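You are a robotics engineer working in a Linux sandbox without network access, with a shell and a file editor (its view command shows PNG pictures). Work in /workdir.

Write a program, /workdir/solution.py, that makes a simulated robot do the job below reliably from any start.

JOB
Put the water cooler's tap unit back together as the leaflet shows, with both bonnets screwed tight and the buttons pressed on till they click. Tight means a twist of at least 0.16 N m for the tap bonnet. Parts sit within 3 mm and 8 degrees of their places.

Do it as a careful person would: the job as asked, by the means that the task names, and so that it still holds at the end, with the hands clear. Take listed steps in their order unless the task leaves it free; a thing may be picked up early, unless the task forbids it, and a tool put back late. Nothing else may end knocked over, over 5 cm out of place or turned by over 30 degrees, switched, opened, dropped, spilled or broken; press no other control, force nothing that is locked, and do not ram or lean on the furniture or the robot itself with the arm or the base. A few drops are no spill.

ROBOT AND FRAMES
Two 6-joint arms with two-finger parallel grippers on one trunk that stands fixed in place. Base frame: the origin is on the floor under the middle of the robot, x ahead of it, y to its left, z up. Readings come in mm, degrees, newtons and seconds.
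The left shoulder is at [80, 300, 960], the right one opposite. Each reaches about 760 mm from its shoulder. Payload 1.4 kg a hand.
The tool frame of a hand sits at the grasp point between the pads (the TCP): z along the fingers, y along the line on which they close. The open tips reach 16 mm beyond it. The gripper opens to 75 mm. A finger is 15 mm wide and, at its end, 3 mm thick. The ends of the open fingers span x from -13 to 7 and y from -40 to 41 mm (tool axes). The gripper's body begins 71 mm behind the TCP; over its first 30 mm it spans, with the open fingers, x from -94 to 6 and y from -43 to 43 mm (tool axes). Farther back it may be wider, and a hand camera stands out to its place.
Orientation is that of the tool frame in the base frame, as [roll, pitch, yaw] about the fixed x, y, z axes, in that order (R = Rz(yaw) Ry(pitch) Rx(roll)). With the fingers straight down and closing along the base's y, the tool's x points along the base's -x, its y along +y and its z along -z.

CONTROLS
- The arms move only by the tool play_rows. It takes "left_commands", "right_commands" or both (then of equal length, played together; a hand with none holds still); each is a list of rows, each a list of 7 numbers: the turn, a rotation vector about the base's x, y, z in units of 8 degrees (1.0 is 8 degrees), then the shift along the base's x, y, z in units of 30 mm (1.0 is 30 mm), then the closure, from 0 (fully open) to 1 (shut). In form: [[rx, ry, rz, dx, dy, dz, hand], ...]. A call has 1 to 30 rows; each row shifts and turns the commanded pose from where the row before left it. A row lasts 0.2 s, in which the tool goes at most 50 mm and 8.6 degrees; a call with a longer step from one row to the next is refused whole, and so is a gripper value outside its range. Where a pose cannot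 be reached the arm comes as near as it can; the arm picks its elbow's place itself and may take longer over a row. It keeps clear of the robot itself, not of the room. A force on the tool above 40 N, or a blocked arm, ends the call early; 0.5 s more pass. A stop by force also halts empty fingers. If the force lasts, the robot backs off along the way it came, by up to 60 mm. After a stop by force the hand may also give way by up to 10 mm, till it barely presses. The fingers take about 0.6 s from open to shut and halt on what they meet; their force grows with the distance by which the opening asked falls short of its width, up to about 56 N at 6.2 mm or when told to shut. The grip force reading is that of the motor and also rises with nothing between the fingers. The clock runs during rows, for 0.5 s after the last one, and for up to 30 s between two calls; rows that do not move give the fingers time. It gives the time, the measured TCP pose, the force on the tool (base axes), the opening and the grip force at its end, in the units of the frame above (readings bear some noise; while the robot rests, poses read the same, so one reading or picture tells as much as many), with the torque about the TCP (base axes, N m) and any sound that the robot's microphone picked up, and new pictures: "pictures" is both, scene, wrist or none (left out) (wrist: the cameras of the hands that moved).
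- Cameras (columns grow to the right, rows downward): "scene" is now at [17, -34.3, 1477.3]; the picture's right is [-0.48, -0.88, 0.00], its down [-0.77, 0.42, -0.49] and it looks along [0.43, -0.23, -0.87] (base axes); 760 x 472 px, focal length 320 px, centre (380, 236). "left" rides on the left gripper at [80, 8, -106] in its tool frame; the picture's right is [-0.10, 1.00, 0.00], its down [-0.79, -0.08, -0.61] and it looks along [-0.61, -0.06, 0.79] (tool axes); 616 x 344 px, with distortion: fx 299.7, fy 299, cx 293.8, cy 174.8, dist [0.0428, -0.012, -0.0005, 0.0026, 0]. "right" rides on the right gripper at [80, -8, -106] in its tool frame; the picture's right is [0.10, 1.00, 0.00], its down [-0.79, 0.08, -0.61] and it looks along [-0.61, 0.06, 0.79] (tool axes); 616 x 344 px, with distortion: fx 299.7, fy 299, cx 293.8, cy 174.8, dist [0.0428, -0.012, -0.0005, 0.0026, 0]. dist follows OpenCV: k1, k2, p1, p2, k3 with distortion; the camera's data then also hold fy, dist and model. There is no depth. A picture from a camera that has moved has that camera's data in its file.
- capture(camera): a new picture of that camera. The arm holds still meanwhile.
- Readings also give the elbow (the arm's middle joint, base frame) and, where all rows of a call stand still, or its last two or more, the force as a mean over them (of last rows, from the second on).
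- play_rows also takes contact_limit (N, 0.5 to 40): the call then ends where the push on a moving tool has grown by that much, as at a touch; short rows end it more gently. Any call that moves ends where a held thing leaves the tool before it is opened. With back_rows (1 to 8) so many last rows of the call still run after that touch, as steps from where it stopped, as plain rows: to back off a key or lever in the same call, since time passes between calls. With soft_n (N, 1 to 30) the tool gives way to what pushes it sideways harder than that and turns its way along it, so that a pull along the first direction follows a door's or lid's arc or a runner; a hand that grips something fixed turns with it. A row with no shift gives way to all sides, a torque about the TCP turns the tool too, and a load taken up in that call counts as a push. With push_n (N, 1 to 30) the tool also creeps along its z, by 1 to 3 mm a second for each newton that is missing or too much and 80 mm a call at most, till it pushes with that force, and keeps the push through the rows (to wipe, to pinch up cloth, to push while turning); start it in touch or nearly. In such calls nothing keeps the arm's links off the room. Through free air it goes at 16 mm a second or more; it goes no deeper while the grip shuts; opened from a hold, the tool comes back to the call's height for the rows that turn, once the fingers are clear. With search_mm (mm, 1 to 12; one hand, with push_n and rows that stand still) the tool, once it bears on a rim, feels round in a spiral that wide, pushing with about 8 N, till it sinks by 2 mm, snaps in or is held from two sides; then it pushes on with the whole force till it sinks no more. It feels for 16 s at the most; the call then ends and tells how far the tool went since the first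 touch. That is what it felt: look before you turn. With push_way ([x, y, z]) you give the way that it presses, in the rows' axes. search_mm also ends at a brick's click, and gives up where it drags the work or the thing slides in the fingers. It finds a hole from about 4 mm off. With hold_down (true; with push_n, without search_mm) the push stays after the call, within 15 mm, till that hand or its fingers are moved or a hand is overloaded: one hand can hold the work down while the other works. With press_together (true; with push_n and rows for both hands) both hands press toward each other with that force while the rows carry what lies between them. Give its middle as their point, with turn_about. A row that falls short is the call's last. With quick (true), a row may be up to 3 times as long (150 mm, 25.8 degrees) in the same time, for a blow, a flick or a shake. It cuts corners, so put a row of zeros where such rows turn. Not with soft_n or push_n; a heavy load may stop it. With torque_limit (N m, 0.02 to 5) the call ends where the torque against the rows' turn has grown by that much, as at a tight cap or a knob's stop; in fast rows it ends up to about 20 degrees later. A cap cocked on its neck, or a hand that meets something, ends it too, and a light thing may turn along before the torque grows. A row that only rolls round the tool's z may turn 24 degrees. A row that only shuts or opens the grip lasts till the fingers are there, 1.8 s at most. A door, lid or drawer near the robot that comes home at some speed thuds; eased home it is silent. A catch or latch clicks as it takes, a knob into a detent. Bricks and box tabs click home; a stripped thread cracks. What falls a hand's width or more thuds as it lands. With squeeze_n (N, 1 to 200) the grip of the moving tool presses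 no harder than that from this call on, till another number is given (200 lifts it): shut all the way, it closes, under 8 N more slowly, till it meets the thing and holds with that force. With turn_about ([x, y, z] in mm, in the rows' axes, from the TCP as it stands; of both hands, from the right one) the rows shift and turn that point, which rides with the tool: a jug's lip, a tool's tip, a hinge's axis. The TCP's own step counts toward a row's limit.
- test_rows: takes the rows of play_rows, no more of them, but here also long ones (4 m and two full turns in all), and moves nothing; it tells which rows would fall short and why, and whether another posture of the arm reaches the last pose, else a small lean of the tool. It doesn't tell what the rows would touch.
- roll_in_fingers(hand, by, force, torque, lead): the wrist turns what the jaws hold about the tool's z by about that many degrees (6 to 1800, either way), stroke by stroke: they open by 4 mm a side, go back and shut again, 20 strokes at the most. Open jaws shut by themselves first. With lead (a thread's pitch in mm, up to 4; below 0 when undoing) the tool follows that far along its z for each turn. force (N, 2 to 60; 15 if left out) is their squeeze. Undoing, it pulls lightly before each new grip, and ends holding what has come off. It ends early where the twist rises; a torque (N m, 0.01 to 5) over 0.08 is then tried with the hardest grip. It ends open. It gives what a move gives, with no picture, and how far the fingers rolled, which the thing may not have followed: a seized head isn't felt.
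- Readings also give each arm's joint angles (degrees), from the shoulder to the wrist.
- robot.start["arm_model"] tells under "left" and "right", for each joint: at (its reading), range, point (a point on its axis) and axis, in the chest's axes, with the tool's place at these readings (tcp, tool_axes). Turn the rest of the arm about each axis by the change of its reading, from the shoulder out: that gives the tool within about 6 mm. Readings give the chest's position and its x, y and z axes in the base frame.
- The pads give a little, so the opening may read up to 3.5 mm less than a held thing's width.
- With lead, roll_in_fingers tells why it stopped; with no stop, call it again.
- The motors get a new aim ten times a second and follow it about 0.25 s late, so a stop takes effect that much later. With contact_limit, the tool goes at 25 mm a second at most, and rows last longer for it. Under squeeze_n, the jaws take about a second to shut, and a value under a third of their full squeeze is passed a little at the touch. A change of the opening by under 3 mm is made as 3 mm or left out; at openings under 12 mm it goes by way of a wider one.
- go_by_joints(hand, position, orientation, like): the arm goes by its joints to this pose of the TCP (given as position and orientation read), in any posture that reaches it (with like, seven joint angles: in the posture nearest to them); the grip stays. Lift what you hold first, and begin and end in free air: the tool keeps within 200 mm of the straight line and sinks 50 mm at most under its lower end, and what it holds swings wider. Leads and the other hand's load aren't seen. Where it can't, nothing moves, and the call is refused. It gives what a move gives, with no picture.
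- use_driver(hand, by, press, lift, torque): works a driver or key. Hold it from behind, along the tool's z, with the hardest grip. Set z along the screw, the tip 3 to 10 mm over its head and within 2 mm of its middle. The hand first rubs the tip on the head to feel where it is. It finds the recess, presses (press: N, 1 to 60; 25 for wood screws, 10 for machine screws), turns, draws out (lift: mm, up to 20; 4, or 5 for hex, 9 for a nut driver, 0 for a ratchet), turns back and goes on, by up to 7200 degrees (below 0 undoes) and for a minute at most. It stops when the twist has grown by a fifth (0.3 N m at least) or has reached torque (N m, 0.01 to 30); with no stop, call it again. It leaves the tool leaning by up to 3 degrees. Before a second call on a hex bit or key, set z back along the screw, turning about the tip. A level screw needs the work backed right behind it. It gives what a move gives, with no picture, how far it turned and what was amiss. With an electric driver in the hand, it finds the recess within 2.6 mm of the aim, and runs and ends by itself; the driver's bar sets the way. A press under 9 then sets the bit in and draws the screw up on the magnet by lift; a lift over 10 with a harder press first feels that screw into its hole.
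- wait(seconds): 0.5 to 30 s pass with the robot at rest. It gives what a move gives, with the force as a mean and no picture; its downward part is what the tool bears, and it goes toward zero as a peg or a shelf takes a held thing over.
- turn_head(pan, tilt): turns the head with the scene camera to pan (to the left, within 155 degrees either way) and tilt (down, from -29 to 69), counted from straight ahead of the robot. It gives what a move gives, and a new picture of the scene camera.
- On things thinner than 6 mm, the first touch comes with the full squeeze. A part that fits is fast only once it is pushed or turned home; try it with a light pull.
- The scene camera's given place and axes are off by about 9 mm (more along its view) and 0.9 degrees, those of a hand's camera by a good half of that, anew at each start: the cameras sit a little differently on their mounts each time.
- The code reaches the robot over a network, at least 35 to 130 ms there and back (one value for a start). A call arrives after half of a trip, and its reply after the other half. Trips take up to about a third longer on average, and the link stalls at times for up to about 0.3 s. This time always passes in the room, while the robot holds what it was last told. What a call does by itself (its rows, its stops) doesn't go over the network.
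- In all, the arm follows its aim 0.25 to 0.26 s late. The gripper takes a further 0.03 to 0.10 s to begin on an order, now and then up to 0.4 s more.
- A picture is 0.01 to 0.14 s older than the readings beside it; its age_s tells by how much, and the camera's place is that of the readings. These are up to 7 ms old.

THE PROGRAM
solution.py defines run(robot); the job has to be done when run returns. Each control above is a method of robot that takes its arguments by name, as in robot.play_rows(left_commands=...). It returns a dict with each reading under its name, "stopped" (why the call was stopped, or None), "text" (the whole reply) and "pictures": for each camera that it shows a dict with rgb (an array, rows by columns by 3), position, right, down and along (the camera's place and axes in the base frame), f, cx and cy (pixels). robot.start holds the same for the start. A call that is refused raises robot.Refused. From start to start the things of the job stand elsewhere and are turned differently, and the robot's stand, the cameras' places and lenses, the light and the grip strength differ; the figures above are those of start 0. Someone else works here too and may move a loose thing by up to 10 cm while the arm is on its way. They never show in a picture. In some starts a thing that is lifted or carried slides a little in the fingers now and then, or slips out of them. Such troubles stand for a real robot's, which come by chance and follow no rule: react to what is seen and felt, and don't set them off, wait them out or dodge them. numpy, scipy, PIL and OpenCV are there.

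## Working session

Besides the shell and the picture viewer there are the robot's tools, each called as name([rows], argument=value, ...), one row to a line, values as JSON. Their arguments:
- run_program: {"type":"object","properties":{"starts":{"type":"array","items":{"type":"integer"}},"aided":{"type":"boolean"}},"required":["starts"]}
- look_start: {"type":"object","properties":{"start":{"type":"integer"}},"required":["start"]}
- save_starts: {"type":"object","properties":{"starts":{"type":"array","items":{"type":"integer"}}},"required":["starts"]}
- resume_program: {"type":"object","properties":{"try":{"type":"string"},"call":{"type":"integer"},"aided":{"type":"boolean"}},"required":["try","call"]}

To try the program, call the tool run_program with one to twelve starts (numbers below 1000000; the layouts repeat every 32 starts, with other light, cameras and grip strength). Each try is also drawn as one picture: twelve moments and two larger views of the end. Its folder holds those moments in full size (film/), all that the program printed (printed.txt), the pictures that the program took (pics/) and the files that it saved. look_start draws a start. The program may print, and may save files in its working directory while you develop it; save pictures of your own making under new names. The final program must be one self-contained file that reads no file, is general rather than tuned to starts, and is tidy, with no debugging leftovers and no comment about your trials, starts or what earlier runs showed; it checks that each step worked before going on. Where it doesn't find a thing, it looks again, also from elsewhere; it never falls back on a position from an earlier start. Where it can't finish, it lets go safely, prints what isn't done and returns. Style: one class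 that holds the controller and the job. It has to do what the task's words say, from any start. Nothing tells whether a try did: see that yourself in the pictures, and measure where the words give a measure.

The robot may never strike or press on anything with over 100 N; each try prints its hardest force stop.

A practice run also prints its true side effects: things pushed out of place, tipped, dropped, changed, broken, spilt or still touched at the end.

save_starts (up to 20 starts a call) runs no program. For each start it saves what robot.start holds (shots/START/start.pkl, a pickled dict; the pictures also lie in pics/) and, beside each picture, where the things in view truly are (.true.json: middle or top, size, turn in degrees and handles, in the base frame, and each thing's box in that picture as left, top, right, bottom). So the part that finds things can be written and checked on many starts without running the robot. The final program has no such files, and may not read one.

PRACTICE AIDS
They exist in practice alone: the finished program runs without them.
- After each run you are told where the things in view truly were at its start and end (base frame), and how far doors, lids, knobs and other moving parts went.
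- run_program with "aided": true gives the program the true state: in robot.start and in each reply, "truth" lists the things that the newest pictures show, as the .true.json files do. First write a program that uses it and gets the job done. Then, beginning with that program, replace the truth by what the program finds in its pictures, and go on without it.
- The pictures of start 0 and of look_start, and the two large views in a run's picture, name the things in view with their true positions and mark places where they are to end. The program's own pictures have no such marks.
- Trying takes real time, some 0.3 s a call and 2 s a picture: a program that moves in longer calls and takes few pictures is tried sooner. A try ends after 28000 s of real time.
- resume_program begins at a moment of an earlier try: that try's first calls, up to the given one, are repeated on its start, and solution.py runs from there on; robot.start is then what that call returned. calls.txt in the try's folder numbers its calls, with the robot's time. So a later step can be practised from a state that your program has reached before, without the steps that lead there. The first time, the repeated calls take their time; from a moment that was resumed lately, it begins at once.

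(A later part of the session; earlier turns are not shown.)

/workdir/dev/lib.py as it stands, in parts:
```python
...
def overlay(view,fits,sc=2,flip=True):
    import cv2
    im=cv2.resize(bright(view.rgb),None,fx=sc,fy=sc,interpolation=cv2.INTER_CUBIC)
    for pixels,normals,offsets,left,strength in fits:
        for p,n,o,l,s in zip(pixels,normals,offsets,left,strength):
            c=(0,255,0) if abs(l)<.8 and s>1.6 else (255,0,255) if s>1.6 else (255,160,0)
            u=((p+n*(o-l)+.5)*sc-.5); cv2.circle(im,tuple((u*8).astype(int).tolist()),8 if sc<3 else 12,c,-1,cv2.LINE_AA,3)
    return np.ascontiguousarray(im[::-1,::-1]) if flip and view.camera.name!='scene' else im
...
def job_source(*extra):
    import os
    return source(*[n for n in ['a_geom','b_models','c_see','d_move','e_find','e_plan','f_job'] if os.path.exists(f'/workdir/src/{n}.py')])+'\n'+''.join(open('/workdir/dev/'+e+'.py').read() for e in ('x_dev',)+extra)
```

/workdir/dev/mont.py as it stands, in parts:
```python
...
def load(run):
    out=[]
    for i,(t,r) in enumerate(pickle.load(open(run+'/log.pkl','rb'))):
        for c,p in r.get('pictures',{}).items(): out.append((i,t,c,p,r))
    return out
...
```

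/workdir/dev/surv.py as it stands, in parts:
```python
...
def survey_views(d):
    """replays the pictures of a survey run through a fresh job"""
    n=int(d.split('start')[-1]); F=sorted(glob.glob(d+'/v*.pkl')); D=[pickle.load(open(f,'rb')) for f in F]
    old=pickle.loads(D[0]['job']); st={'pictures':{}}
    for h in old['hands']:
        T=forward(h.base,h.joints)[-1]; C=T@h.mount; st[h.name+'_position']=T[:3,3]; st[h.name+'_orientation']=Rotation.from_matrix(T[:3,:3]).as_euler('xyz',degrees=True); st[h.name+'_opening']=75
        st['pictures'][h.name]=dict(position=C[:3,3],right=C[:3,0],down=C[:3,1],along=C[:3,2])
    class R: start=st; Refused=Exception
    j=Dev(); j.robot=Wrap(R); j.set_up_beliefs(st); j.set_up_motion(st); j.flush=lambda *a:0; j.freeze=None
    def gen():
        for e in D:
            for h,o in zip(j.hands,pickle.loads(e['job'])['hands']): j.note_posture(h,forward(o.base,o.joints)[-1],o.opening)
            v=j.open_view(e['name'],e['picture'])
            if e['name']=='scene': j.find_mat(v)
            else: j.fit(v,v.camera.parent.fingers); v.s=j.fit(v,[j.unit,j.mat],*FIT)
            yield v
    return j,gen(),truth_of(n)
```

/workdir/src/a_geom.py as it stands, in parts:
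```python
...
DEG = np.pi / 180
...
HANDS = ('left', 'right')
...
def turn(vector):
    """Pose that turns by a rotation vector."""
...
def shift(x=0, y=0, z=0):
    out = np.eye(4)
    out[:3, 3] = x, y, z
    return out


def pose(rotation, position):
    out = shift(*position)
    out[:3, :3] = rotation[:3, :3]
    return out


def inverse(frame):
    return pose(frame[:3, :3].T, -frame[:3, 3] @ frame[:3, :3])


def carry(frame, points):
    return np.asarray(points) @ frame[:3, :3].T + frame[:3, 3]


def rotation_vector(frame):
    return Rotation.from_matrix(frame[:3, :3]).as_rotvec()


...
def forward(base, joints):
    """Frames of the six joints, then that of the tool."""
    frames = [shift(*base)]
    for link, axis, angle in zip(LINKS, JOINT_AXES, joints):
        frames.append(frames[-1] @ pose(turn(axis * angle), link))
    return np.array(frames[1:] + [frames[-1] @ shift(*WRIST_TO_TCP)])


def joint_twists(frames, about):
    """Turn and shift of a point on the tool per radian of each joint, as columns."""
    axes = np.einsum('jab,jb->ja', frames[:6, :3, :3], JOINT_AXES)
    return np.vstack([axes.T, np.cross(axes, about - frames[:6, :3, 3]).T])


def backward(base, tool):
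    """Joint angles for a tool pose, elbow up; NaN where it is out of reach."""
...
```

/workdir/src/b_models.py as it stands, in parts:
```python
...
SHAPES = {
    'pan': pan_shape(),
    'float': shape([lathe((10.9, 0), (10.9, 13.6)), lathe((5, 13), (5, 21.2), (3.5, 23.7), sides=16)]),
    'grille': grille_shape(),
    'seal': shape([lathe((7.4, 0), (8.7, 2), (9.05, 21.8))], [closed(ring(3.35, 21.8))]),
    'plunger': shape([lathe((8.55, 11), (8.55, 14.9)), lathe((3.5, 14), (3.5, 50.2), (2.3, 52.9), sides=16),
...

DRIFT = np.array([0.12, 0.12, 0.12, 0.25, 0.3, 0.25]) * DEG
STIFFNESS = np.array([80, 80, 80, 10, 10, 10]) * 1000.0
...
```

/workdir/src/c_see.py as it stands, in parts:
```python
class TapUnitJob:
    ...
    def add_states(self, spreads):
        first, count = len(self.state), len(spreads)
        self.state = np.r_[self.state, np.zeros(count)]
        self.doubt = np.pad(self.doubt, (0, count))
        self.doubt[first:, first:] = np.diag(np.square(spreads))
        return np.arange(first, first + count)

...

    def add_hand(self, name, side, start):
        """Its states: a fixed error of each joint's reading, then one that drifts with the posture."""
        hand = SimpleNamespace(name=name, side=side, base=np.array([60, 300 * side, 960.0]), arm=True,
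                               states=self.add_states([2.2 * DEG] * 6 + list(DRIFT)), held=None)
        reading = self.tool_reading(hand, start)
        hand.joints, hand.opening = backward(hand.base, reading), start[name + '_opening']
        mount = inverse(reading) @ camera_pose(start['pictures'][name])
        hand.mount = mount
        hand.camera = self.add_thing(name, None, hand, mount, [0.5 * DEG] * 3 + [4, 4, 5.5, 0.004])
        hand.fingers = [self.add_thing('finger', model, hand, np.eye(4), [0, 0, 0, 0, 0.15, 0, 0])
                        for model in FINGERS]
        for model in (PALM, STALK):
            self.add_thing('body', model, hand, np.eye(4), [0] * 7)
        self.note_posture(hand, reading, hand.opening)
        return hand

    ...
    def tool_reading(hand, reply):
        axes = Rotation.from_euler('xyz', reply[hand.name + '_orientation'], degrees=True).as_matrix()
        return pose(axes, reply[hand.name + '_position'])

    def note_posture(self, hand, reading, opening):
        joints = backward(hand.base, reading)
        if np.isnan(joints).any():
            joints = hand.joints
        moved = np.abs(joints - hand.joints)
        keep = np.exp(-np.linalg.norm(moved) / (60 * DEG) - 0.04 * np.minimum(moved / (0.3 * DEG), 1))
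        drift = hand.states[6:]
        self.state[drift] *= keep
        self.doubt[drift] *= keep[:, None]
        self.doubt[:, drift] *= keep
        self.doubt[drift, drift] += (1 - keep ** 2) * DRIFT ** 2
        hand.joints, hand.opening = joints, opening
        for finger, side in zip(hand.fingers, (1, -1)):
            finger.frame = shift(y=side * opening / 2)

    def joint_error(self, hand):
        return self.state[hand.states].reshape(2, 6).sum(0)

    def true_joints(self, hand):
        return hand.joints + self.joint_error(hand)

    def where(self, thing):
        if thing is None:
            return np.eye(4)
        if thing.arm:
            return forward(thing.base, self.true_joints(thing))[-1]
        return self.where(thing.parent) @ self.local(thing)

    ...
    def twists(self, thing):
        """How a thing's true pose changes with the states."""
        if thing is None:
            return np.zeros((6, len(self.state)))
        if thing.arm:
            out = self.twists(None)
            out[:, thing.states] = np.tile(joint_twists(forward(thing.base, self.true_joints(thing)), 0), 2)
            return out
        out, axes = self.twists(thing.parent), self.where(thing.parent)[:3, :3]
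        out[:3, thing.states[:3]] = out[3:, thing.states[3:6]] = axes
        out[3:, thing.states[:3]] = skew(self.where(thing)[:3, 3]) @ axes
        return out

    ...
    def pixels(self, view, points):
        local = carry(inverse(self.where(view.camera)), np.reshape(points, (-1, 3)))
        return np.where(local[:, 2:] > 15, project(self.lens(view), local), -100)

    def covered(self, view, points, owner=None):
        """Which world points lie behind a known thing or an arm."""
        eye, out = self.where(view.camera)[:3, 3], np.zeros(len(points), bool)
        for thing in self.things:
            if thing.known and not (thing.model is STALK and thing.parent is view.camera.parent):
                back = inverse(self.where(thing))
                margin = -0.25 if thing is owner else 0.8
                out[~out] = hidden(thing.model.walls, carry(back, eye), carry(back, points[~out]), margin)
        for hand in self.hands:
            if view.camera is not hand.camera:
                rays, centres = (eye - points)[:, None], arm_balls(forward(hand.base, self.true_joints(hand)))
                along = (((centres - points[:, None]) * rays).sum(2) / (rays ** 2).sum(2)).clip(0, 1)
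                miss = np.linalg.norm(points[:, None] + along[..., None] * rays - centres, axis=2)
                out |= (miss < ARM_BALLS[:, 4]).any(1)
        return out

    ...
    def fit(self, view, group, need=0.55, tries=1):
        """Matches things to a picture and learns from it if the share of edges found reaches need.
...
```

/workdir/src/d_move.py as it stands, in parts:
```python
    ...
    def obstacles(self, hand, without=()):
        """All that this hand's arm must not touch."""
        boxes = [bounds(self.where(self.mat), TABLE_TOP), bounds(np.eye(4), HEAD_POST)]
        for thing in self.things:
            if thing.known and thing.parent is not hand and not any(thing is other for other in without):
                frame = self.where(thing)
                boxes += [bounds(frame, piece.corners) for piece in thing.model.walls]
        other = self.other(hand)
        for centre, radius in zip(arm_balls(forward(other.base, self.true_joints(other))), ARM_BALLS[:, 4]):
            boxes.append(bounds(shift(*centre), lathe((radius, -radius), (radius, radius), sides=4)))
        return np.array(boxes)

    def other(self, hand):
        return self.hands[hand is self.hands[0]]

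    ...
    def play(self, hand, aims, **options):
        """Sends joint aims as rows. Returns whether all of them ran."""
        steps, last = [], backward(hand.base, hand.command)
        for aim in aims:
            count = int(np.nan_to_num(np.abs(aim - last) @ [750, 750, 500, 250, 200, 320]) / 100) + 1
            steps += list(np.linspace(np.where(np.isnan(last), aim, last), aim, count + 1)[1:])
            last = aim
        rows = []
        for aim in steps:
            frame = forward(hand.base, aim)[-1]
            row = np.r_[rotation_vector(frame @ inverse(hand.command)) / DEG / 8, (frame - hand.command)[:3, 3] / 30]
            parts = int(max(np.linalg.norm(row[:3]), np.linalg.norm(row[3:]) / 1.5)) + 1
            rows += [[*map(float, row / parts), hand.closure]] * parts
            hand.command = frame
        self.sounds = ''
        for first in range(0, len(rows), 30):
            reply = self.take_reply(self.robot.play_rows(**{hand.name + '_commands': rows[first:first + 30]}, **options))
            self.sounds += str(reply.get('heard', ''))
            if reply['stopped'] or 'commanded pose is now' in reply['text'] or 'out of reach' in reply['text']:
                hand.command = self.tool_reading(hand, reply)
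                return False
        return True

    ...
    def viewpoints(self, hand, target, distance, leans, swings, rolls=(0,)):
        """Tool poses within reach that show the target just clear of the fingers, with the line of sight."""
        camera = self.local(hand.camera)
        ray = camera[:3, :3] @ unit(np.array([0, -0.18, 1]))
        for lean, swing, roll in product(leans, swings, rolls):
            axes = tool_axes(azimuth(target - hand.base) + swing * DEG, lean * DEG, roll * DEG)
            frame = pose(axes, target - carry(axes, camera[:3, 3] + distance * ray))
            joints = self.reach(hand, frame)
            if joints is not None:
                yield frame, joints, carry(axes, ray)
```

```bash
cd /workdir && export OMP_NUM_THREADS=1 OPENBLAS_NUM_THREADS=1; cat > /tmp/t2.py <<'E'
import sys; sys.path.insert(0,'/workdir/dev')
from lib import *
exec(job_source('surv'))
from scipy.optimize import least_squares
OUT=pickle.load(open('/tmp/pnp.pkl','rb'))
for model in ('joints','joints+base','wrist+base','joints+tool'):
  print(model); tot=[]
  for n,rec in OUT.items():
    for hn in HANDS:
        V=[r for r in rec if r['hand']==hn and r['s']>.7]
        def res(x,pri=True):
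            out=[]
            for r in V:
                P=shift(*x[6:9])@forward(r['base'],r['q']+x[:6]*DEG)[-1]@shift(*x[9:12])@r['M']; C=r['C']
                # error at 300 mm along the view, and turn
                e=inverse(C)@P; p=carry(e,[0,0,300])-[0,0,300]
                out+=list(p*[1,1,.5])+list(rotation_vector(e)*100)
            sd=np.r_[[5 if model!='wrist+base' else .01]*3,[5]*3,[30 if 'base' in model else .01]*3,[30 if 'tool' in model else .01]*3]
            return np.r_[out,x/sd] if pri else np.array(out)
        o=least_squares(res,np.zeros(12)); e=np.sqrt((res(o.x,False)**2).mean()); tot.append(e)
        if model in('joints+base','wrist+base'): print('  ',n,hn[0],'%.2f'%e,o.x[:9])
  print('   rms',np.array(tot))
E
python3 /tmp/t2.py
```

```text
joints
   rms [1.6  1.74 3.14 2.59 0.84 0.75 1.2  3.14 2.19 1.57 1.12 4.74 0.83 0.97 2.46 2.21]
joints+base
   0 l 0.62 [ -0.19  -2.38   1.86   2.22   0.45   3.55  15.61  -1.75 -12.86]
   0 r 0.91 [-0.3   0.16  0.83 -3.7   0.08 -4.5  -9.65  4.33  5.85]
   10 l 0.70 [ -0.16  -1.41  -0.53   4.72   0.46  -1.49  16.84   3.23 -12.37]
   10 r 0.56 [ -0.56  -1.27  -0.6    3.49  -2.44  -0.74  12.42  -3.51 -10.46]
   18 l 0.63 [ -0.58  -2.44  -0.23  -0.74  -1.83  -1.46  -5.72  -3.54 -17.08]
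   18 r 0.69 [-0.16 -0.37 -0.13  0.    0.68 -0.46  0.68  3.04 -2.35]
   26 l 0.75 [ 0.23 -1.4   0.03  0.62  1.71  2.88  4.51  0.05 -8.86]
   26 r 0.70 [ 0.09 -1.   -0.48  4.51  0.12  0.24 16.39 -1.66 -9.98]
   29 l 0.74 [ 0.14 -0.66 -0.37  3.28 -0.47  1.83 12.74 -1.87 -8.11]
   29 r 0.80 [ 1.13 -1.67  1.55  0.5   4.05 -0.2   8.86  5.87 -3.75]
   31 l 0.67 [  0.76  -1.66  -1.17   3.58   2.74   2.01   8.11  -0.3  -18.68]
   31 r 4.51 [ -2.59 -13.77  19.68 -18.11  -0.26  -2.24   9.29  15.3   12.84]
   4 l 0.71 [ 0.52 -0.38  2.81 -2.51  0.21  1.81  2.26 -4.28  9.11]
   4 r 0.72 [-0.68 -0.47  1.33 -0.3  -0.13  0.56  4.75  3.96  1.46]
   7 l 0.78 [ 0.02 -1.28  0.39  2.71  0.52 -3.81 12.97  3.7  -8.14]
   7 r 0.54 [ -0.43  -1.09  -1.17   3.79  -0.39   2.21  10.26  -0.56 -11.97]
   rms [0.62 0.91 0.7  0.56 0.63 0.69 0.75 0.7  0.74 0.8  0.67 4.51 0.71 0.72 0.78 0.54]
wrist+base
   0 l 0.91 [-0.   -0.    0.    2.09  0.58  3.77 10.56 -0.49 -2.89]
   0 r 0.94 [ -0.     0.    -0.    -2.74   0.19  -4.2  -10.     2.46   1.14]
   10 l 0.95 [-0.   -0.    0.    3.26  0.63 -1.27 16.33  3.75 -3.49]
   10 r 0.89 [-0.   -0.   -0.    2.07 -2.28 -0.2  12.75 -5.38 -2.19]
   18 l 0.93 [ -0.    -0.     0.    -3.04  -1.54  -0.87 -11.95  -4.14   1.29]
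   18 r 0.71 [-0.   -0.    0.   -0.4   0.72 -0.31  0.21  2.06  0.57]
   26 l 0.98 [ 0.   -0.    0.   -0.23  1.71  2.71  4.28  1.63 -2.03]
   26 r 0.85 [ 0.   -0.   -0.    3.37  0.03  0.12 16.08 -1.81 -3.52]
   29 l 0.80 [ 0.   -0.    0.    2.46 -0.48  1.7  12.39 -0.93 -2.69]
   29 r 1.34 [ 0.   -0.    0.    0.8   3.45 -1.39  3.72  8.58  0.07]
   31 l 0.97 [ 0.   -0.   -0.    1.05  2.45  1.27  7.95  5.25 -1.57]
   31 r 10.87 [  0.    -0.01   0.    -8.48  -3.07  -0.78 -24.15 -24.08  14.66]
   4 l 0.82 [ 0.   -0.    0.    0.04  0.12  1.32  1.42  0.03 -0.24]
   4 r 0.86 [-0.   -0.    0.    0.7   0.12  1.23  4.2  -0.51 -0.85]
   7 l 0.98 [-0.   -0.    0.    2.33  0.62 -3.81 12.45  4.65 -3.44]
   7 r 0.83 [-0.   -0.   -0.    1.89 -0.32  2.59 11.03 -2.18 -2.05]
   rms [ 0.91  0.94  0.95  0.89  0.93  0.71  0.98  0.85  0.8   1.34  0.97 10.87  0.82  0.86  0.98  0.83]
joints+tool
   rms [1.33 1.55 2.81 2.19 0.66 0.47 0.89 2.79 1.93 1.28 0.88 3.57 0.45 0.55 1.81 1.72]
```

```bash
cd /workdir && export OMP_NUM_THREADS=1 OPENBLAS_NUM_THREADS=1; cat > /tmp/t2.py <<'E'
import sys; sys.path.insert(0,'/workdir/dev')
from lib import *
exec(job_source('surv'))
from scipy.optimize import least_squares
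OUT=pickle.load(open('/tmp/pnp.pkl','rb'))
ARMS=[[r for r in rec if r['hand']==hn and r['s']>.7 and not(n=='31' and hn=='right' and r['q'][1]>1)] for n,rec in OUT.items() for hn in HANDS]
qh=np.array([0,5,90,85,0,0])*DEG
def levers(base,q):
    F=forward(base,q); rad=lambda p:(p-base)[:2]@[np.cos(q[0]),np.sin(q[0])]
    g=rad(carry(F[-1],[-40,0,-110])); w=rad(F[3][:3,3]); e=rad(F[2][:3,3])
    return np.array([0,(.4*g+.3*w+.3*e-20)/300,(.6*(g-e)+.4*(w-e))/250,(g-w)/130,0,0])
for flex in (0,1):
    def res(x,pri=True):
        out=[];pr=[]; s=x[:9]
        for a,V in enumerate(ARMS):
            y=x[9+15*a:24+15*a]; dq=y[:6]*DEG; b=V[0]['base']
            sh=forward(b,qh)[-1][:3,3]-forward(b,qh+dq*[0,0,0,1,1,1])[-1][:3,3]+y[6:9]+s[:3]
            for r in V:
                fl=levers(b,r['q'])*np.r_[0,s[3:6],0,0]*DEG*flex+np.r_[0,s[6:9],0,0]*DEG
                P=shift(*sh)@forward(b,r['q']+dq+fl)[-1]@pose(turn(y[9:12]*DEG)@r['M'],r['M'][:3,3]+y[12:15]); C=r['C']
                e=inverse(C)@P; p=carry(e,[0,0,300])-[0,0,300]
                out+=list(p*[1,1,.5])+list(rotation_vector(e)*100)
            pr+=list(y/np.r_[[.6]*3,[4]*3,[3]*3,[.15]*3,[.7]*3]*.4)
        return np.r_[out,pr,s/30] if pri else np.array(out)
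    o=least_squares(res,np.zeros(9+15*len(ARMS)),max_nfev=6); print(flex,np.sqrt((res(o.x,False).reshape(-1,6)**2).mean(0)),o.x[:9]); Y_=o.x[9:].reshape(-1,15); print(Y_.std(0))
print(Y_[:,:9])
E
time python3 /tmp/t2.py
```

```text
0 [0.58 0.65 0.63 0.55 0.38 0.37] [ 1.97 -0.31 -6.04  0.   -0.   -0.   -0.74  0.09  0.26]
[0.49 0.43 0.33 2.89 1.44 2.16 1.14 2.4  1.76 0.07 0.07 0.11 0.54 1.07 0.42]
1 [0.58 0.44 0.3  0.29 0.36 0.36] [ 3.78 -0.33 -4.3   0.73 -0.84  1.4  -1.89  1.5   0.24]
[0.53 0.34 0.24 2.93 1.46 2.19 1.12 2.84 1.98 0.06 0.05 0.1  0.46 0.98 0.3 ]
[[-0.05 -0.76  0.36  2.13  0.48  3.59  1.36  0.6  -5.06]
 [-0.48  0.54 -0.39 -3.04  0.31 -4.43 -0.11  1.05  1.49]
 [ 0.07 -0.13  0.02  3.37  0.29 -1.43 -0.7   1.1   0.43]
 [-0.72  0.08 -0.21  2.27 -2.34 -0.81 -0.26  3.72  0.87]
 [-0.43 -0.5   0.27 -3.   -1.81 -1.36  0.86  1.12 -3.12]
 [-0.32  0.21 -0.04 -0.61  0.74 -0.55  0.59  1.78  1.56]
 [ 0.44 -0.07  0.2  -0.37  1.55  2.94  2.49 -2.27 -0.03]
 [-0.19  0.29 -0.1   3.35  0.21  0.16 -0.98 -1.23  1.79]
 [ 0.32  0.28 -0.21  2.46 -0.53  1.9  -0.63  0.73  0.64]
 [ 0.96 -0.48  0.07  1.06  4.01 -0.27 -0.19 -5.41 -0.86]
 [ 0.85 -0.26 -0.11  1.17  2.69  2.03 -0.85 -6.17 -3.08]
 [-0.61  0.29 -0.16 -8.42  0.82 -0.4  -1.09  1.19  1.29]
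 [ 0.55 -0.05  0.2  -0.31  0.22  1.74  0.04 -2.41 -0.5 ]
 [-0.74  0.37 -0.19  0.42 -0.09  0.6  -1.28  4.34  0.79]
 [ 0.17  0.02  0.5   1.82  0.56 -3.79  2.12 -0.82  1.53]
 [-0.53  0.14 -0.2   2.02 -0.38  2.24 -0.86  2.64  1.7 ]]
real	1m28.677s
user	1m28.340s
sys	0m0.080s
```

```bash
cd /workdir && export OMP_NUM_THREADS=1 OPENBLAS_NUM_THREADS=1; cat > /tmp/t2.py <<'E'
import sys; sys.path.insert(0,'/workdir/dev')
from lib import *
exec(job_source('surv'))
OUT=pickle.load(open('/tmp/pnp.pkl','rb'))
ARMS=[[r for r in rec if r['hand']==hn and r['s']>.7 and not(n=='31' and hn=='right' and r['q'][1]>1)] for n,rec in OUT.items() for hn in HANDS]
def arm_res(V,s,y,qh):
    dq=y[:6]*DEG; b=V[0]['base']; out=[]
    sh=forward(b,qh)[-1][:3,3]-forward(b,qh+dq)[-1][:3,3]+y[6:9]+s[:3]
    for r in V:
        F=forward(b,r['q']); lev=-joint_twists(F,carry(F[-1],[-44,0,-110]))[5]/100
        fl=lev*np.r_[0,s[3:6],s[5],s[5]]*DEG+np.r_[0,s[6:9],0,0]*DEG
        P=shift(*sh)@forward(b,r['q']+dq+fl)[-1]@pose(turn(y[9:12]*DEG)@r['M'],r['M'][:3,3]+y[12:15]); e=inverse(r['C'])@P
        out+=list((carry(e,[0,0,300])-[0,0,300])*[1,1,.5])+list(rotation_vector(e)*100)
    return np.r_[out,y/np.r_[[.6]*3,[4]*3,[2]*3,[.15]*3,[.7]*3]*.4]
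for qh,sp in (([0,20,85,75,0,0],[30]*3+[3]*6),([0,20,85,75,0,0],[30]*3+[3]*3+[.01]*3),([0,25,95,60,0,0],[30]*3+[3]*3+[.01]*3),([0,20,85,75,0,0],[30]*3+[.01,.01,3]+[.01]*3)):
    qh=np.array(qh)*DEG; x=np.zeros(9+15*len(ARMS))
    for it in range(2):
        Js=[];rs=[]
        for a,V in enumerate(ARMS):
            idx=np.r_[:9,9+15*a:24+15*a]; z=x[idx]; r0=arm_res(V,z[:9],z[9:],qh); J=np.zeros((len(r0),len(x)))
            for k,i in enumerate(idx): zz=z.copy(); zz[k]+=1e-3; J[:,i]=(arm_res(V,zz[:9],zz[9:],qh)-r0)/1e-3
            Js.append(J); rs.append(r0)
        Js.append(np.eye(9,len(x))/np.array(sp)[:,None]); rs.append(x[:9]/sp)
        x-=np.linalg.lstsq(np.vstack(Js),np.concatenate(rs),rcond=None)[0]
    R=np.vstack([arm_res(V,x[:9],x[9+15*a:24+15*a],qh)[:-15].reshape(-1,6) for a,V in enumerate(ARMS)]); Y_=x[9:].reshape(-1,15)
    print(forward(np.zeros(3),qh)[-1][:3,3],np.sqrt((R**2).mean(0)),x[:9]); print('   ',np.sqrt((Y_**2).mean(0)))
E
time python3 /tmp/t2.py
```

```text
[318.47   0.     2.42] [0.58 0.43 0.31 0.28 0.36 0.36] [ 3.65 -0.61 -4.83  0.23 -0.37  1.17 -2.04  1.48  0.27]
    [0.54 0.43 0.26 2.98 1.52 2.19 0.81 1.14 1.12 0.06 0.04 0.09 0.44 0.93 0.33]
[318.47   0.     2.42] [0.62 0.45 0.37 0.29 0.37 0.36] [-0.33 -0.52  0.36  0.1  -0.12  0.82 -0.    0.    0.  ]
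    [0.53 1.12 0.64 2.97 1.53 2.18 0.95 1.21 1.11 0.06 0.08 0.1  0.75 0.89 0.31]
[329.75   0.   -71.47] [0.62 0.45 0.36 0.29 0.37 0.36] [ 0.42 -0.54  0.66  0.1  -0.12  0.81 -0.    0.    0.  ]
    [0.53 1.13 0.64 2.96 1.53 2.18 0.76 1.23 1.1  0.06 0.08 0.09 0.74 0.88 0.3 ]
[318.47   0.     2.42] [0.65 0.52 0.41 0.32 0.36 0.37] [ 1.41 -0.53 -0.38  0.01 -0.    0.63 -0.    0.    0.  ]
    [0.54 0.7  0.53 2.99 1.54 2.18 1.11 1.2  1.25 0.06 0.1  0.09 0.88 0.84 0.36]
real	0m7.721s
user	0m7.444s
sys	0m0.111s
```

```bash
cd /workdir && export OMP_NUM_THREADS=1 OPENBLAS_NUM_THREADS=1; python3 - <<'E'
import re
s=open('src/c_see.py').read()
old=s[s.index("    def add_hand("):s.index("        mount = inverse(reading)")]
new='''    def add_hand(self, name, side, start):
        """Its states: each joint's fixed error, its drift with the posture, and the shoulder's shift."""
        hand = SimpleNamespace(name=name, side=side, shoulder=np.array([60, 300 * side, 960.0]), arm=True, held=None,
                               states=self.add_states([*JOINT_ERROR, *DRIFT, 2, 2, 2]))
        frames, link = forward(hand.shoulder, TRUED_POSTURE), np.eye(15)
        link[12:, :6] = -joint_twists(frames, frames[-1, :3, 3])[3:]
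        own = np.ix_(hand.states, hand.states)
        self.doubt[own] = link @ self.doubt[own] @ link.T
        reading = self.tool_reading(hand, start)
        hand.joints, hand.opening = backward(hand.shoulder, reading), start[name + '_opening']
'''
s=s.replace(old,new)
s=s.replace("joints = backward(hand.base, reading)","joints = backward(hand.shoulder, reading)").replace("drift = hand.states[6:]","drift = hand.states[6:12]")
s=s.replace("""        hand.joints, hand.opening = joints, opening
""","""        frames = forward(hand.shoulder, joints)
        hand.joints, hand.opening = joints, opening
        hand.flex = -FLEX * joint_twists(frames, carry(frames[-1], HAND_MASS_CENTRE))[5]
""")
s=s.replace("""        return self.state[hand.states].reshape(2, 6).sum(0)
""","""        return self.state[hand.states[:6]] + self.state[hand.states[6:12]] + hand.flex
""")
s=s.replace("""    def where(self, thing):""","""    def base(self, hand):
        return hand.shoulder + self.state[hand.states[12:]]

    def links(self, hand, joints=None):
        return forward(self.base(hand), self.true_joints(hand) if joints is None else joints)

    def where(self, thing):""")
s=s.replace("""            out[:, thing.states] = np.tile(joint_twists(forward(thing.base, self.true_joints(thing)), 0), 2)
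""","""            out[:, thing.states[:12]] = np.tile(joint_twists(self.links(thing), 0), 2)
            out[3:, thing.states[12:]] = np.eye(3)
""")
s=s.replace("forward(thing.base, self.true_joints(thing))","self.links(thing)").replace("forward(hand.base, self.true_joints(hand))","self.links(hand)")
open('src/c_see.py','w').write(s)
s=open('src/d_move.py').read()
s=s.replace("forward(other.base, self.true_joints(other))","self.links(other)").replace("backward(hand.base, hand.command)","backward(hand.shoulder, hand.command)").replace("forward(hand.base, aim)","forward(hand.shoulder, aim)")
s=s.replace("forward(hand.base, ","self.links(hand, ").replace("backward(hand.base, ","backward(self.base(hand), ").replace("target - hand.base","target - hand.shoulder")
open('src/d_move.py','w').write(s)
s=open('src/f_job.py').read().replace("forward(hand.base, ","self.links(hand, "); open('src/f_job.py','w').write(s)
s=open('src/b_models.py').read()
s=s.replace("DRIFT = np.array(","""# The joints read wrong by about this much, but such that the tool's place is right in one posture.
JOINT_ERROR = np.array([0.6, 1.0, 0.7, 3.5, 2.5, 2.5]) * DEG
TRUED_POSTURE = np.array([0, 20, 85, 75, 0, 0]) * DEG
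HAND_MASS_CENTRE = np.array([-44, 0, -110])
FLEX = np.array([0, 0, 0, 0.007, 0.007, 0.007]) * DEG
DRIFT = np.array(""")
open('src/b_models.py','w').write(s)
s=open('dev/surv.py').read().replace("forward(h.base,h.joints)","forward(h.base if hasattr(h,'base') else h.shoulder,h.joints)").replace("forward(o.base,o.joints)","forward(o.base if hasattr(o,'base') else o.shoulder,o.joints)"); open('dev/surv.py','w').write(s)
E
grep -n "\.base\b" src/*.py | grep -v "self.base("
cat > /tmp/t1.py <<'E'
import sys; sys.path.insert(0,'/workdir/dev')
from lib import *
exec(job_source('surv'))
for d in sorted(glob.glob('/workdir/runs/022_*')):
    t=time.time(); j,g,(O,T)=survey_views(d); S=[getattr(v,'s',0) for v in g]
    print(d[-8:],np.array(S[1:]),'%.1fs'%(time.time()-t),j.where(j.mat)[:3,3]-O[:3,3],j.joint_error(j.hands[0])/DEG,j.joint_error(j.hands[1])/DEG)
E
python3 /tmp/t1.py
```

```text
2_start0 [0.88 0.96 0.94 0.9  0.89 0.84 0.95 0.95 0.96 0.9 ] 3.0s [0.57 1.85 0.  ] [ 0.09 -0.9   0.15  2.6   0.37  3.8 ] [ 0.34 -0.15 -0.08 -2.69  0.5  -3.79]
_start10 [0.85 0.94 0.95 0.97 0.88 0.85 0.94 0.99 0.98 0.88] 2.7s [-1.23 -0.41  0.  ] [ 0.09 -0.09  0.3   2.96  0.27 -1.3 ] [-0.61 -0.57  0.24  2.29 -2.31 -0.69]
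_start18 [0.9  0.94 0.94 0.97 0.85 0.87 0.98 0.99 0.98 0.92] 2.3s [ 0.36 -0.54  0.  ] [-0.21 -1.02 -0.01 -2.37 -1.79 -1.13] [ 0.21 -0.16  0.49 -0.68  1.02  0.07]
_start26 [0.85 0.87 0.97 0.97 0.87 0.86 0.93 0.99 0.95 0.87] 2.2s [-1.77  0.14  0.  ] [ 0.66  0.15 -0.12 -0.38  1.55  3.31] [-0.08  0.17 -0.18  3.78  0.55  0.19]
_start29 [0.85 0.86 0.86 0.81 0.89 0.85 0.88 0.97 0.95 0.87] 3.0s [ 0.94 -0.51  0.  ] [ 0.24 -1.1   0.02  3.5  -0.43  1.98] [ 1.05 -0.97  0.5   0.98  4.37  0.  ]
_start31 [0.9  0.96 0.91 0.96 0.9  0.87 0.9  0.95 0.17 0.89] 2.4s [0.54 1.09 0.  ] [ 0.65 -0.7   0.13  1.38  2.62  1.89] [ 0.29 -0.68  0.21 -7.84  1.26  0.74]
2_start4 [0.89 0.94 0.97 0.93 0.96 0.87 0.91 0.97 0.98 0.97] 1.9s [-0.54  0.41  0.  ] [ 0.01 -0.46  0.14  0.18 -0.02  1.31] [-0.12 -0.1   0.1   0.87  0.11  1.25]
2_start7 [0.86 0.89 0.95 0.94 0.87 0.83 0.95 0.98 0.95 0.88] 2.7s [0.32 0.33 0.  ] [ 0.54 -0.51  0.69  1.83  0.35 -3.29] [-0.32 -0.33 -0.03  2.17 -0.07  2.4 ]
```

```bash
cd /workdir && export OMP_NUM_THREADS=1 OPENBLAS_NUM_THREADS=1; cat > /tmp/t1.py <<'E'
import sys; sys.path.insert(0,'/workdir/dev')
from lib import *
exec(job_source('surv'))
ims=[]
for d,ks in (('31',(9,)),('29',(2,3,4))):
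  j,g,(O,T)=survey_views(glob.glob('/workdir/runs/022_start'+d)[0])
  for i,v in enumerate(g):
    if i in ks:
        im=overlay(v,[f[:5] for f in v.fits],1,False)
        for k,F in T:
            kind='button' if k in('blue','grey') else k
            for p in j.pixels(v,carry(j.where(j.mat)@F,SHAPES[kind].corners[::3])): cv2.circle(im,tuple(int(x+.5) for x in p),0,(255,255,0),-1)
        ims.append(im[::-1,::-1])
cv2.imwrite('/tmp/a.png',np.vstack([np.hstack(ims[:2]),np.hstack(ims[2:])])[...,::-1])
E
rm -f /tmp/a.png; python3 /tmp/t1.py
```

```text
(no output)
```

View /tmp/a.png

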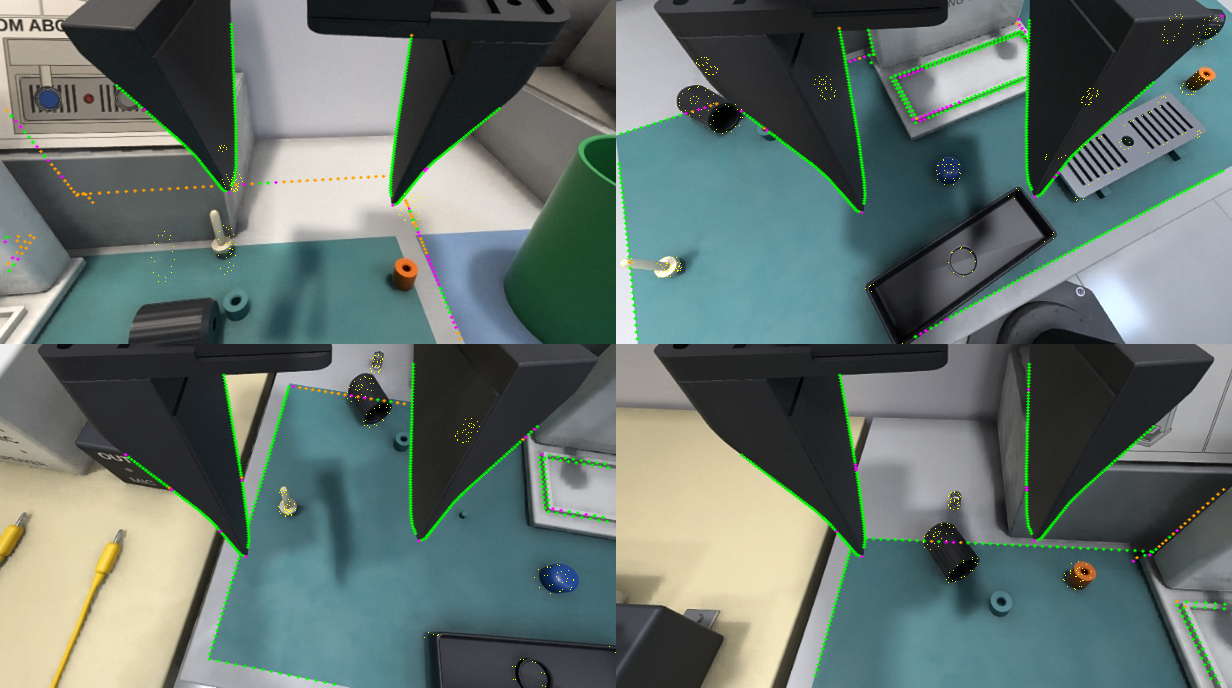

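```bash
cd /workdir && export OMP_NUM_THREADS=1 OPENBLAS_NUM_THREADS=1; cat > /tmp/t2.py <<'E'
import sys; sys.path.insert(0,'/workdir/dev')
from lib import *
exec(job_source('surv'))
OUT=pickle.load(open('/tmp/pnp.pkl','rb'))
ARMS=[[r for r in rec if r['hand']==hn and r['s']>.7 and not(n=='31' and hn=='right' and r['q'][1]>1)] for n,rec in OUT.items() for hn in HANDS]
qh=np.array([0,20,85,75,0,0])*DEG
def arm_res(V,s,y,mode):
    dq=y[:6]*DEG; b=V[0]['base']; out=[]
    sh=forward(b,qh)[-1][:3,3]-forward(b,qh+dq)[-1][:3,3]+y[6:9]+s[:3]
    for r in V:
        F=forward(b,r['q']); lev=-joint_twists(F,carry(F[-1],[-44,0,-110]))[5]/100
        q=r['q']+dq+lev*np.r_[0,s[3:6],s[5],s[5]]*DEG+np.r_[0,s[6:9],0,0]*DEG
        if mode=='exact': P=shift(*sh)@forward(b,q)[-1]
        else:
            d=np.zeros(6)
            for it in range(4 if mode=='implicit' else 1):
                G=forward(b,r['q'] if mode=='reading' else q+d); d=np.linalg.solve(joint_twists(G,G[-1,:3,3]),np.r_[0,0,0,sh])
            P=forward(b,q+d)[-1]
        P=P@pose(turn(y[9:12]*DEG)@r['M'],r['M'][:3,3]+y[12:15]); e=inverse(r['C'])@P
        out+=list((carry(e,[0,0,300])-[0,0,300])*[1,1,.5])+list(rotation_vector(e)*100)
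    return np.r_[out,y/np.r_[[.6]*3,[4]*3,[2]*3,[.15]*3,[.7]*3]*.4]
for mode in ('exact','reading','offset','implicit'):
    sp=[30]*3+[3]*3+[.01]*3; x=np.zeros(9+15*len(ARMS))
    for it in range(3):
        Js=[];rs=[]
        for a,V in enumerate(ARMS):
            idx=np.r_[:9,9+15*a:24+15*a]; z=x[idx]; r0=arm_res(V,z[:9],z[9:],mode); J=np.zeros((len(r0),len(x)))
            for k,i in enumerate(idx): zz=z.copy(); zz[k]+=1e-3; J[:,i]=(arm_res(V,zz[:9],zz[9:],mode)-r0)/1e-3
            Js.append(J); rs.append(r0)
        Js.append(np.eye(9,len(x))/np.array(sp)[:,None]); rs.append(x[:9]/sp)
        x-=np.linalg.lstsq(np.vstack(Js),np.concatenate(rs),rcond=None)[0]
    RR=[arm_res(V,x[:9],x[9+15*a:24+15*a],mode)[:-15].reshape(-1,6) for a,V in enumerate(ARMS)]; R=np.vstack(RR); Y_=x[9:].reshape(-1,15)
    print(mode,np.sqrt((R**2).mean(0)),x[:6]); print('   ',np.sqrt((Y_**2).mean(0))); print('   ',np.array([np.sqrt((r**2).mean()) for r in RR]))
E
time python3 /tmp/t2.py; python3 - <<'E'
import pickle
st=pickle.load(open('/workdir/shots/0/start.pkl','rb')); print(st['arm_model']['right'])
E
```

```text
exact [0.62 0.45 0.37 0.29 0.37 0.36] [-0.35 -0.52  0.34  0.1  -0.12  0.82]
    [0.53 1.12 0.64 2.97 1.53 2.18 0.95 1.21 1.11 0.06 0.08 0.1  0.75 0.89 0.31]
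    [0.45 0.38 0.42 0.36 0.41 0.41 0.55 0.41 0.33 0.53 0.45 0.42 0.41 0.36 0.49 0.31]
reading [0.61 0.46 0.38 0.29 0.38 0.37] [ 0.25 -0.53  0.68  0.09 -0.08  0.79]
    [0.53 1.07 0.7  2.89 1.54 2.17 0.91 1.23 1.23 0.06 0.08 0.1  0.7  0.92 0.3 ]
    [0.46 0.37 0.45 0.37 0.42 0.42 0.55 0.43 0.32 0.54 0.46 0.37 0.41 0.35 0.52 0.32]
offset [0.62 0.46 0.37 0.28 0.37 0.37] [ 0.2  -0.49  0.5   0.08 -0.09  0.8 ]
    [0.53 1.01 0.62 2.9  1.53 2.18 0.94 1.11 1.23 0.06 0.07 0.1  0.67 0.91 0.3 ]
    [0.45 0.37 0.43 0.38 0.4  0.43 0.55 0.43 0.31 0.54 0.45 0.36 0.41 0.36 0.5  0.32]
implicit [0.65 0.44 0.37 0.3  0.36 0.36] [-0.91 -0.56  0.17  0.13 -0.16  0.84]
    [0.53 1.24 0.68 3.09 1.53 2.17 0.95 1.32 1.07 0.06 0.09 0.09 0.84 0.86 0.37]
    [0.45 0.39 0.41 0.36 0.41 0.39 0.54 0.41 0.36 0.53 0.45 0.54 0.41 0.36 0.49 0.31]
{'at': [-44.0, 3.04, 0.0, 91.06, 85.22, 90.52, -43.7], 'range': [[-148.0, 173.0], [-88.0, 118.0], [0.0, 0.0], [2.0, 175.0], [-88.0, 88.0], [2.0, 178.0], [-118.0, 118.0]], 'point': [[60.0, -300.0, -40.9], [74.4, -313.9, 0.0], [74.4, -313.9, 0.0], [84.5, -323.6, 263.6], [263.3, -496.3, 305.9], [292.4, -524.4, 232.4], [264.0, -497.5, 196.7]], 'axis': [[0.0, 0.0, 1.0], [0.6946, 0.7194, 0.0], [0.0, 0.0, 0.0], [0.6946, 0.7194, 0.0], [0.6946, 0.7194, 0.0], [-0.7193, 0.6946, -0.0119], [0.0022, -0.0148, -0.9999]], 'slides': [False, False, False, False, False, False, False], 'tcp': [220.3, -499.2, 65.6], 'tool_axes': [[-1.0, 0.0053, -0.0023], [0.0053, 0.9999, -0.0148], [0.0022, -0.0148, -0.9999]]}
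real	0m17.291s
user	0m16.907s
sys	0m0.064s
```

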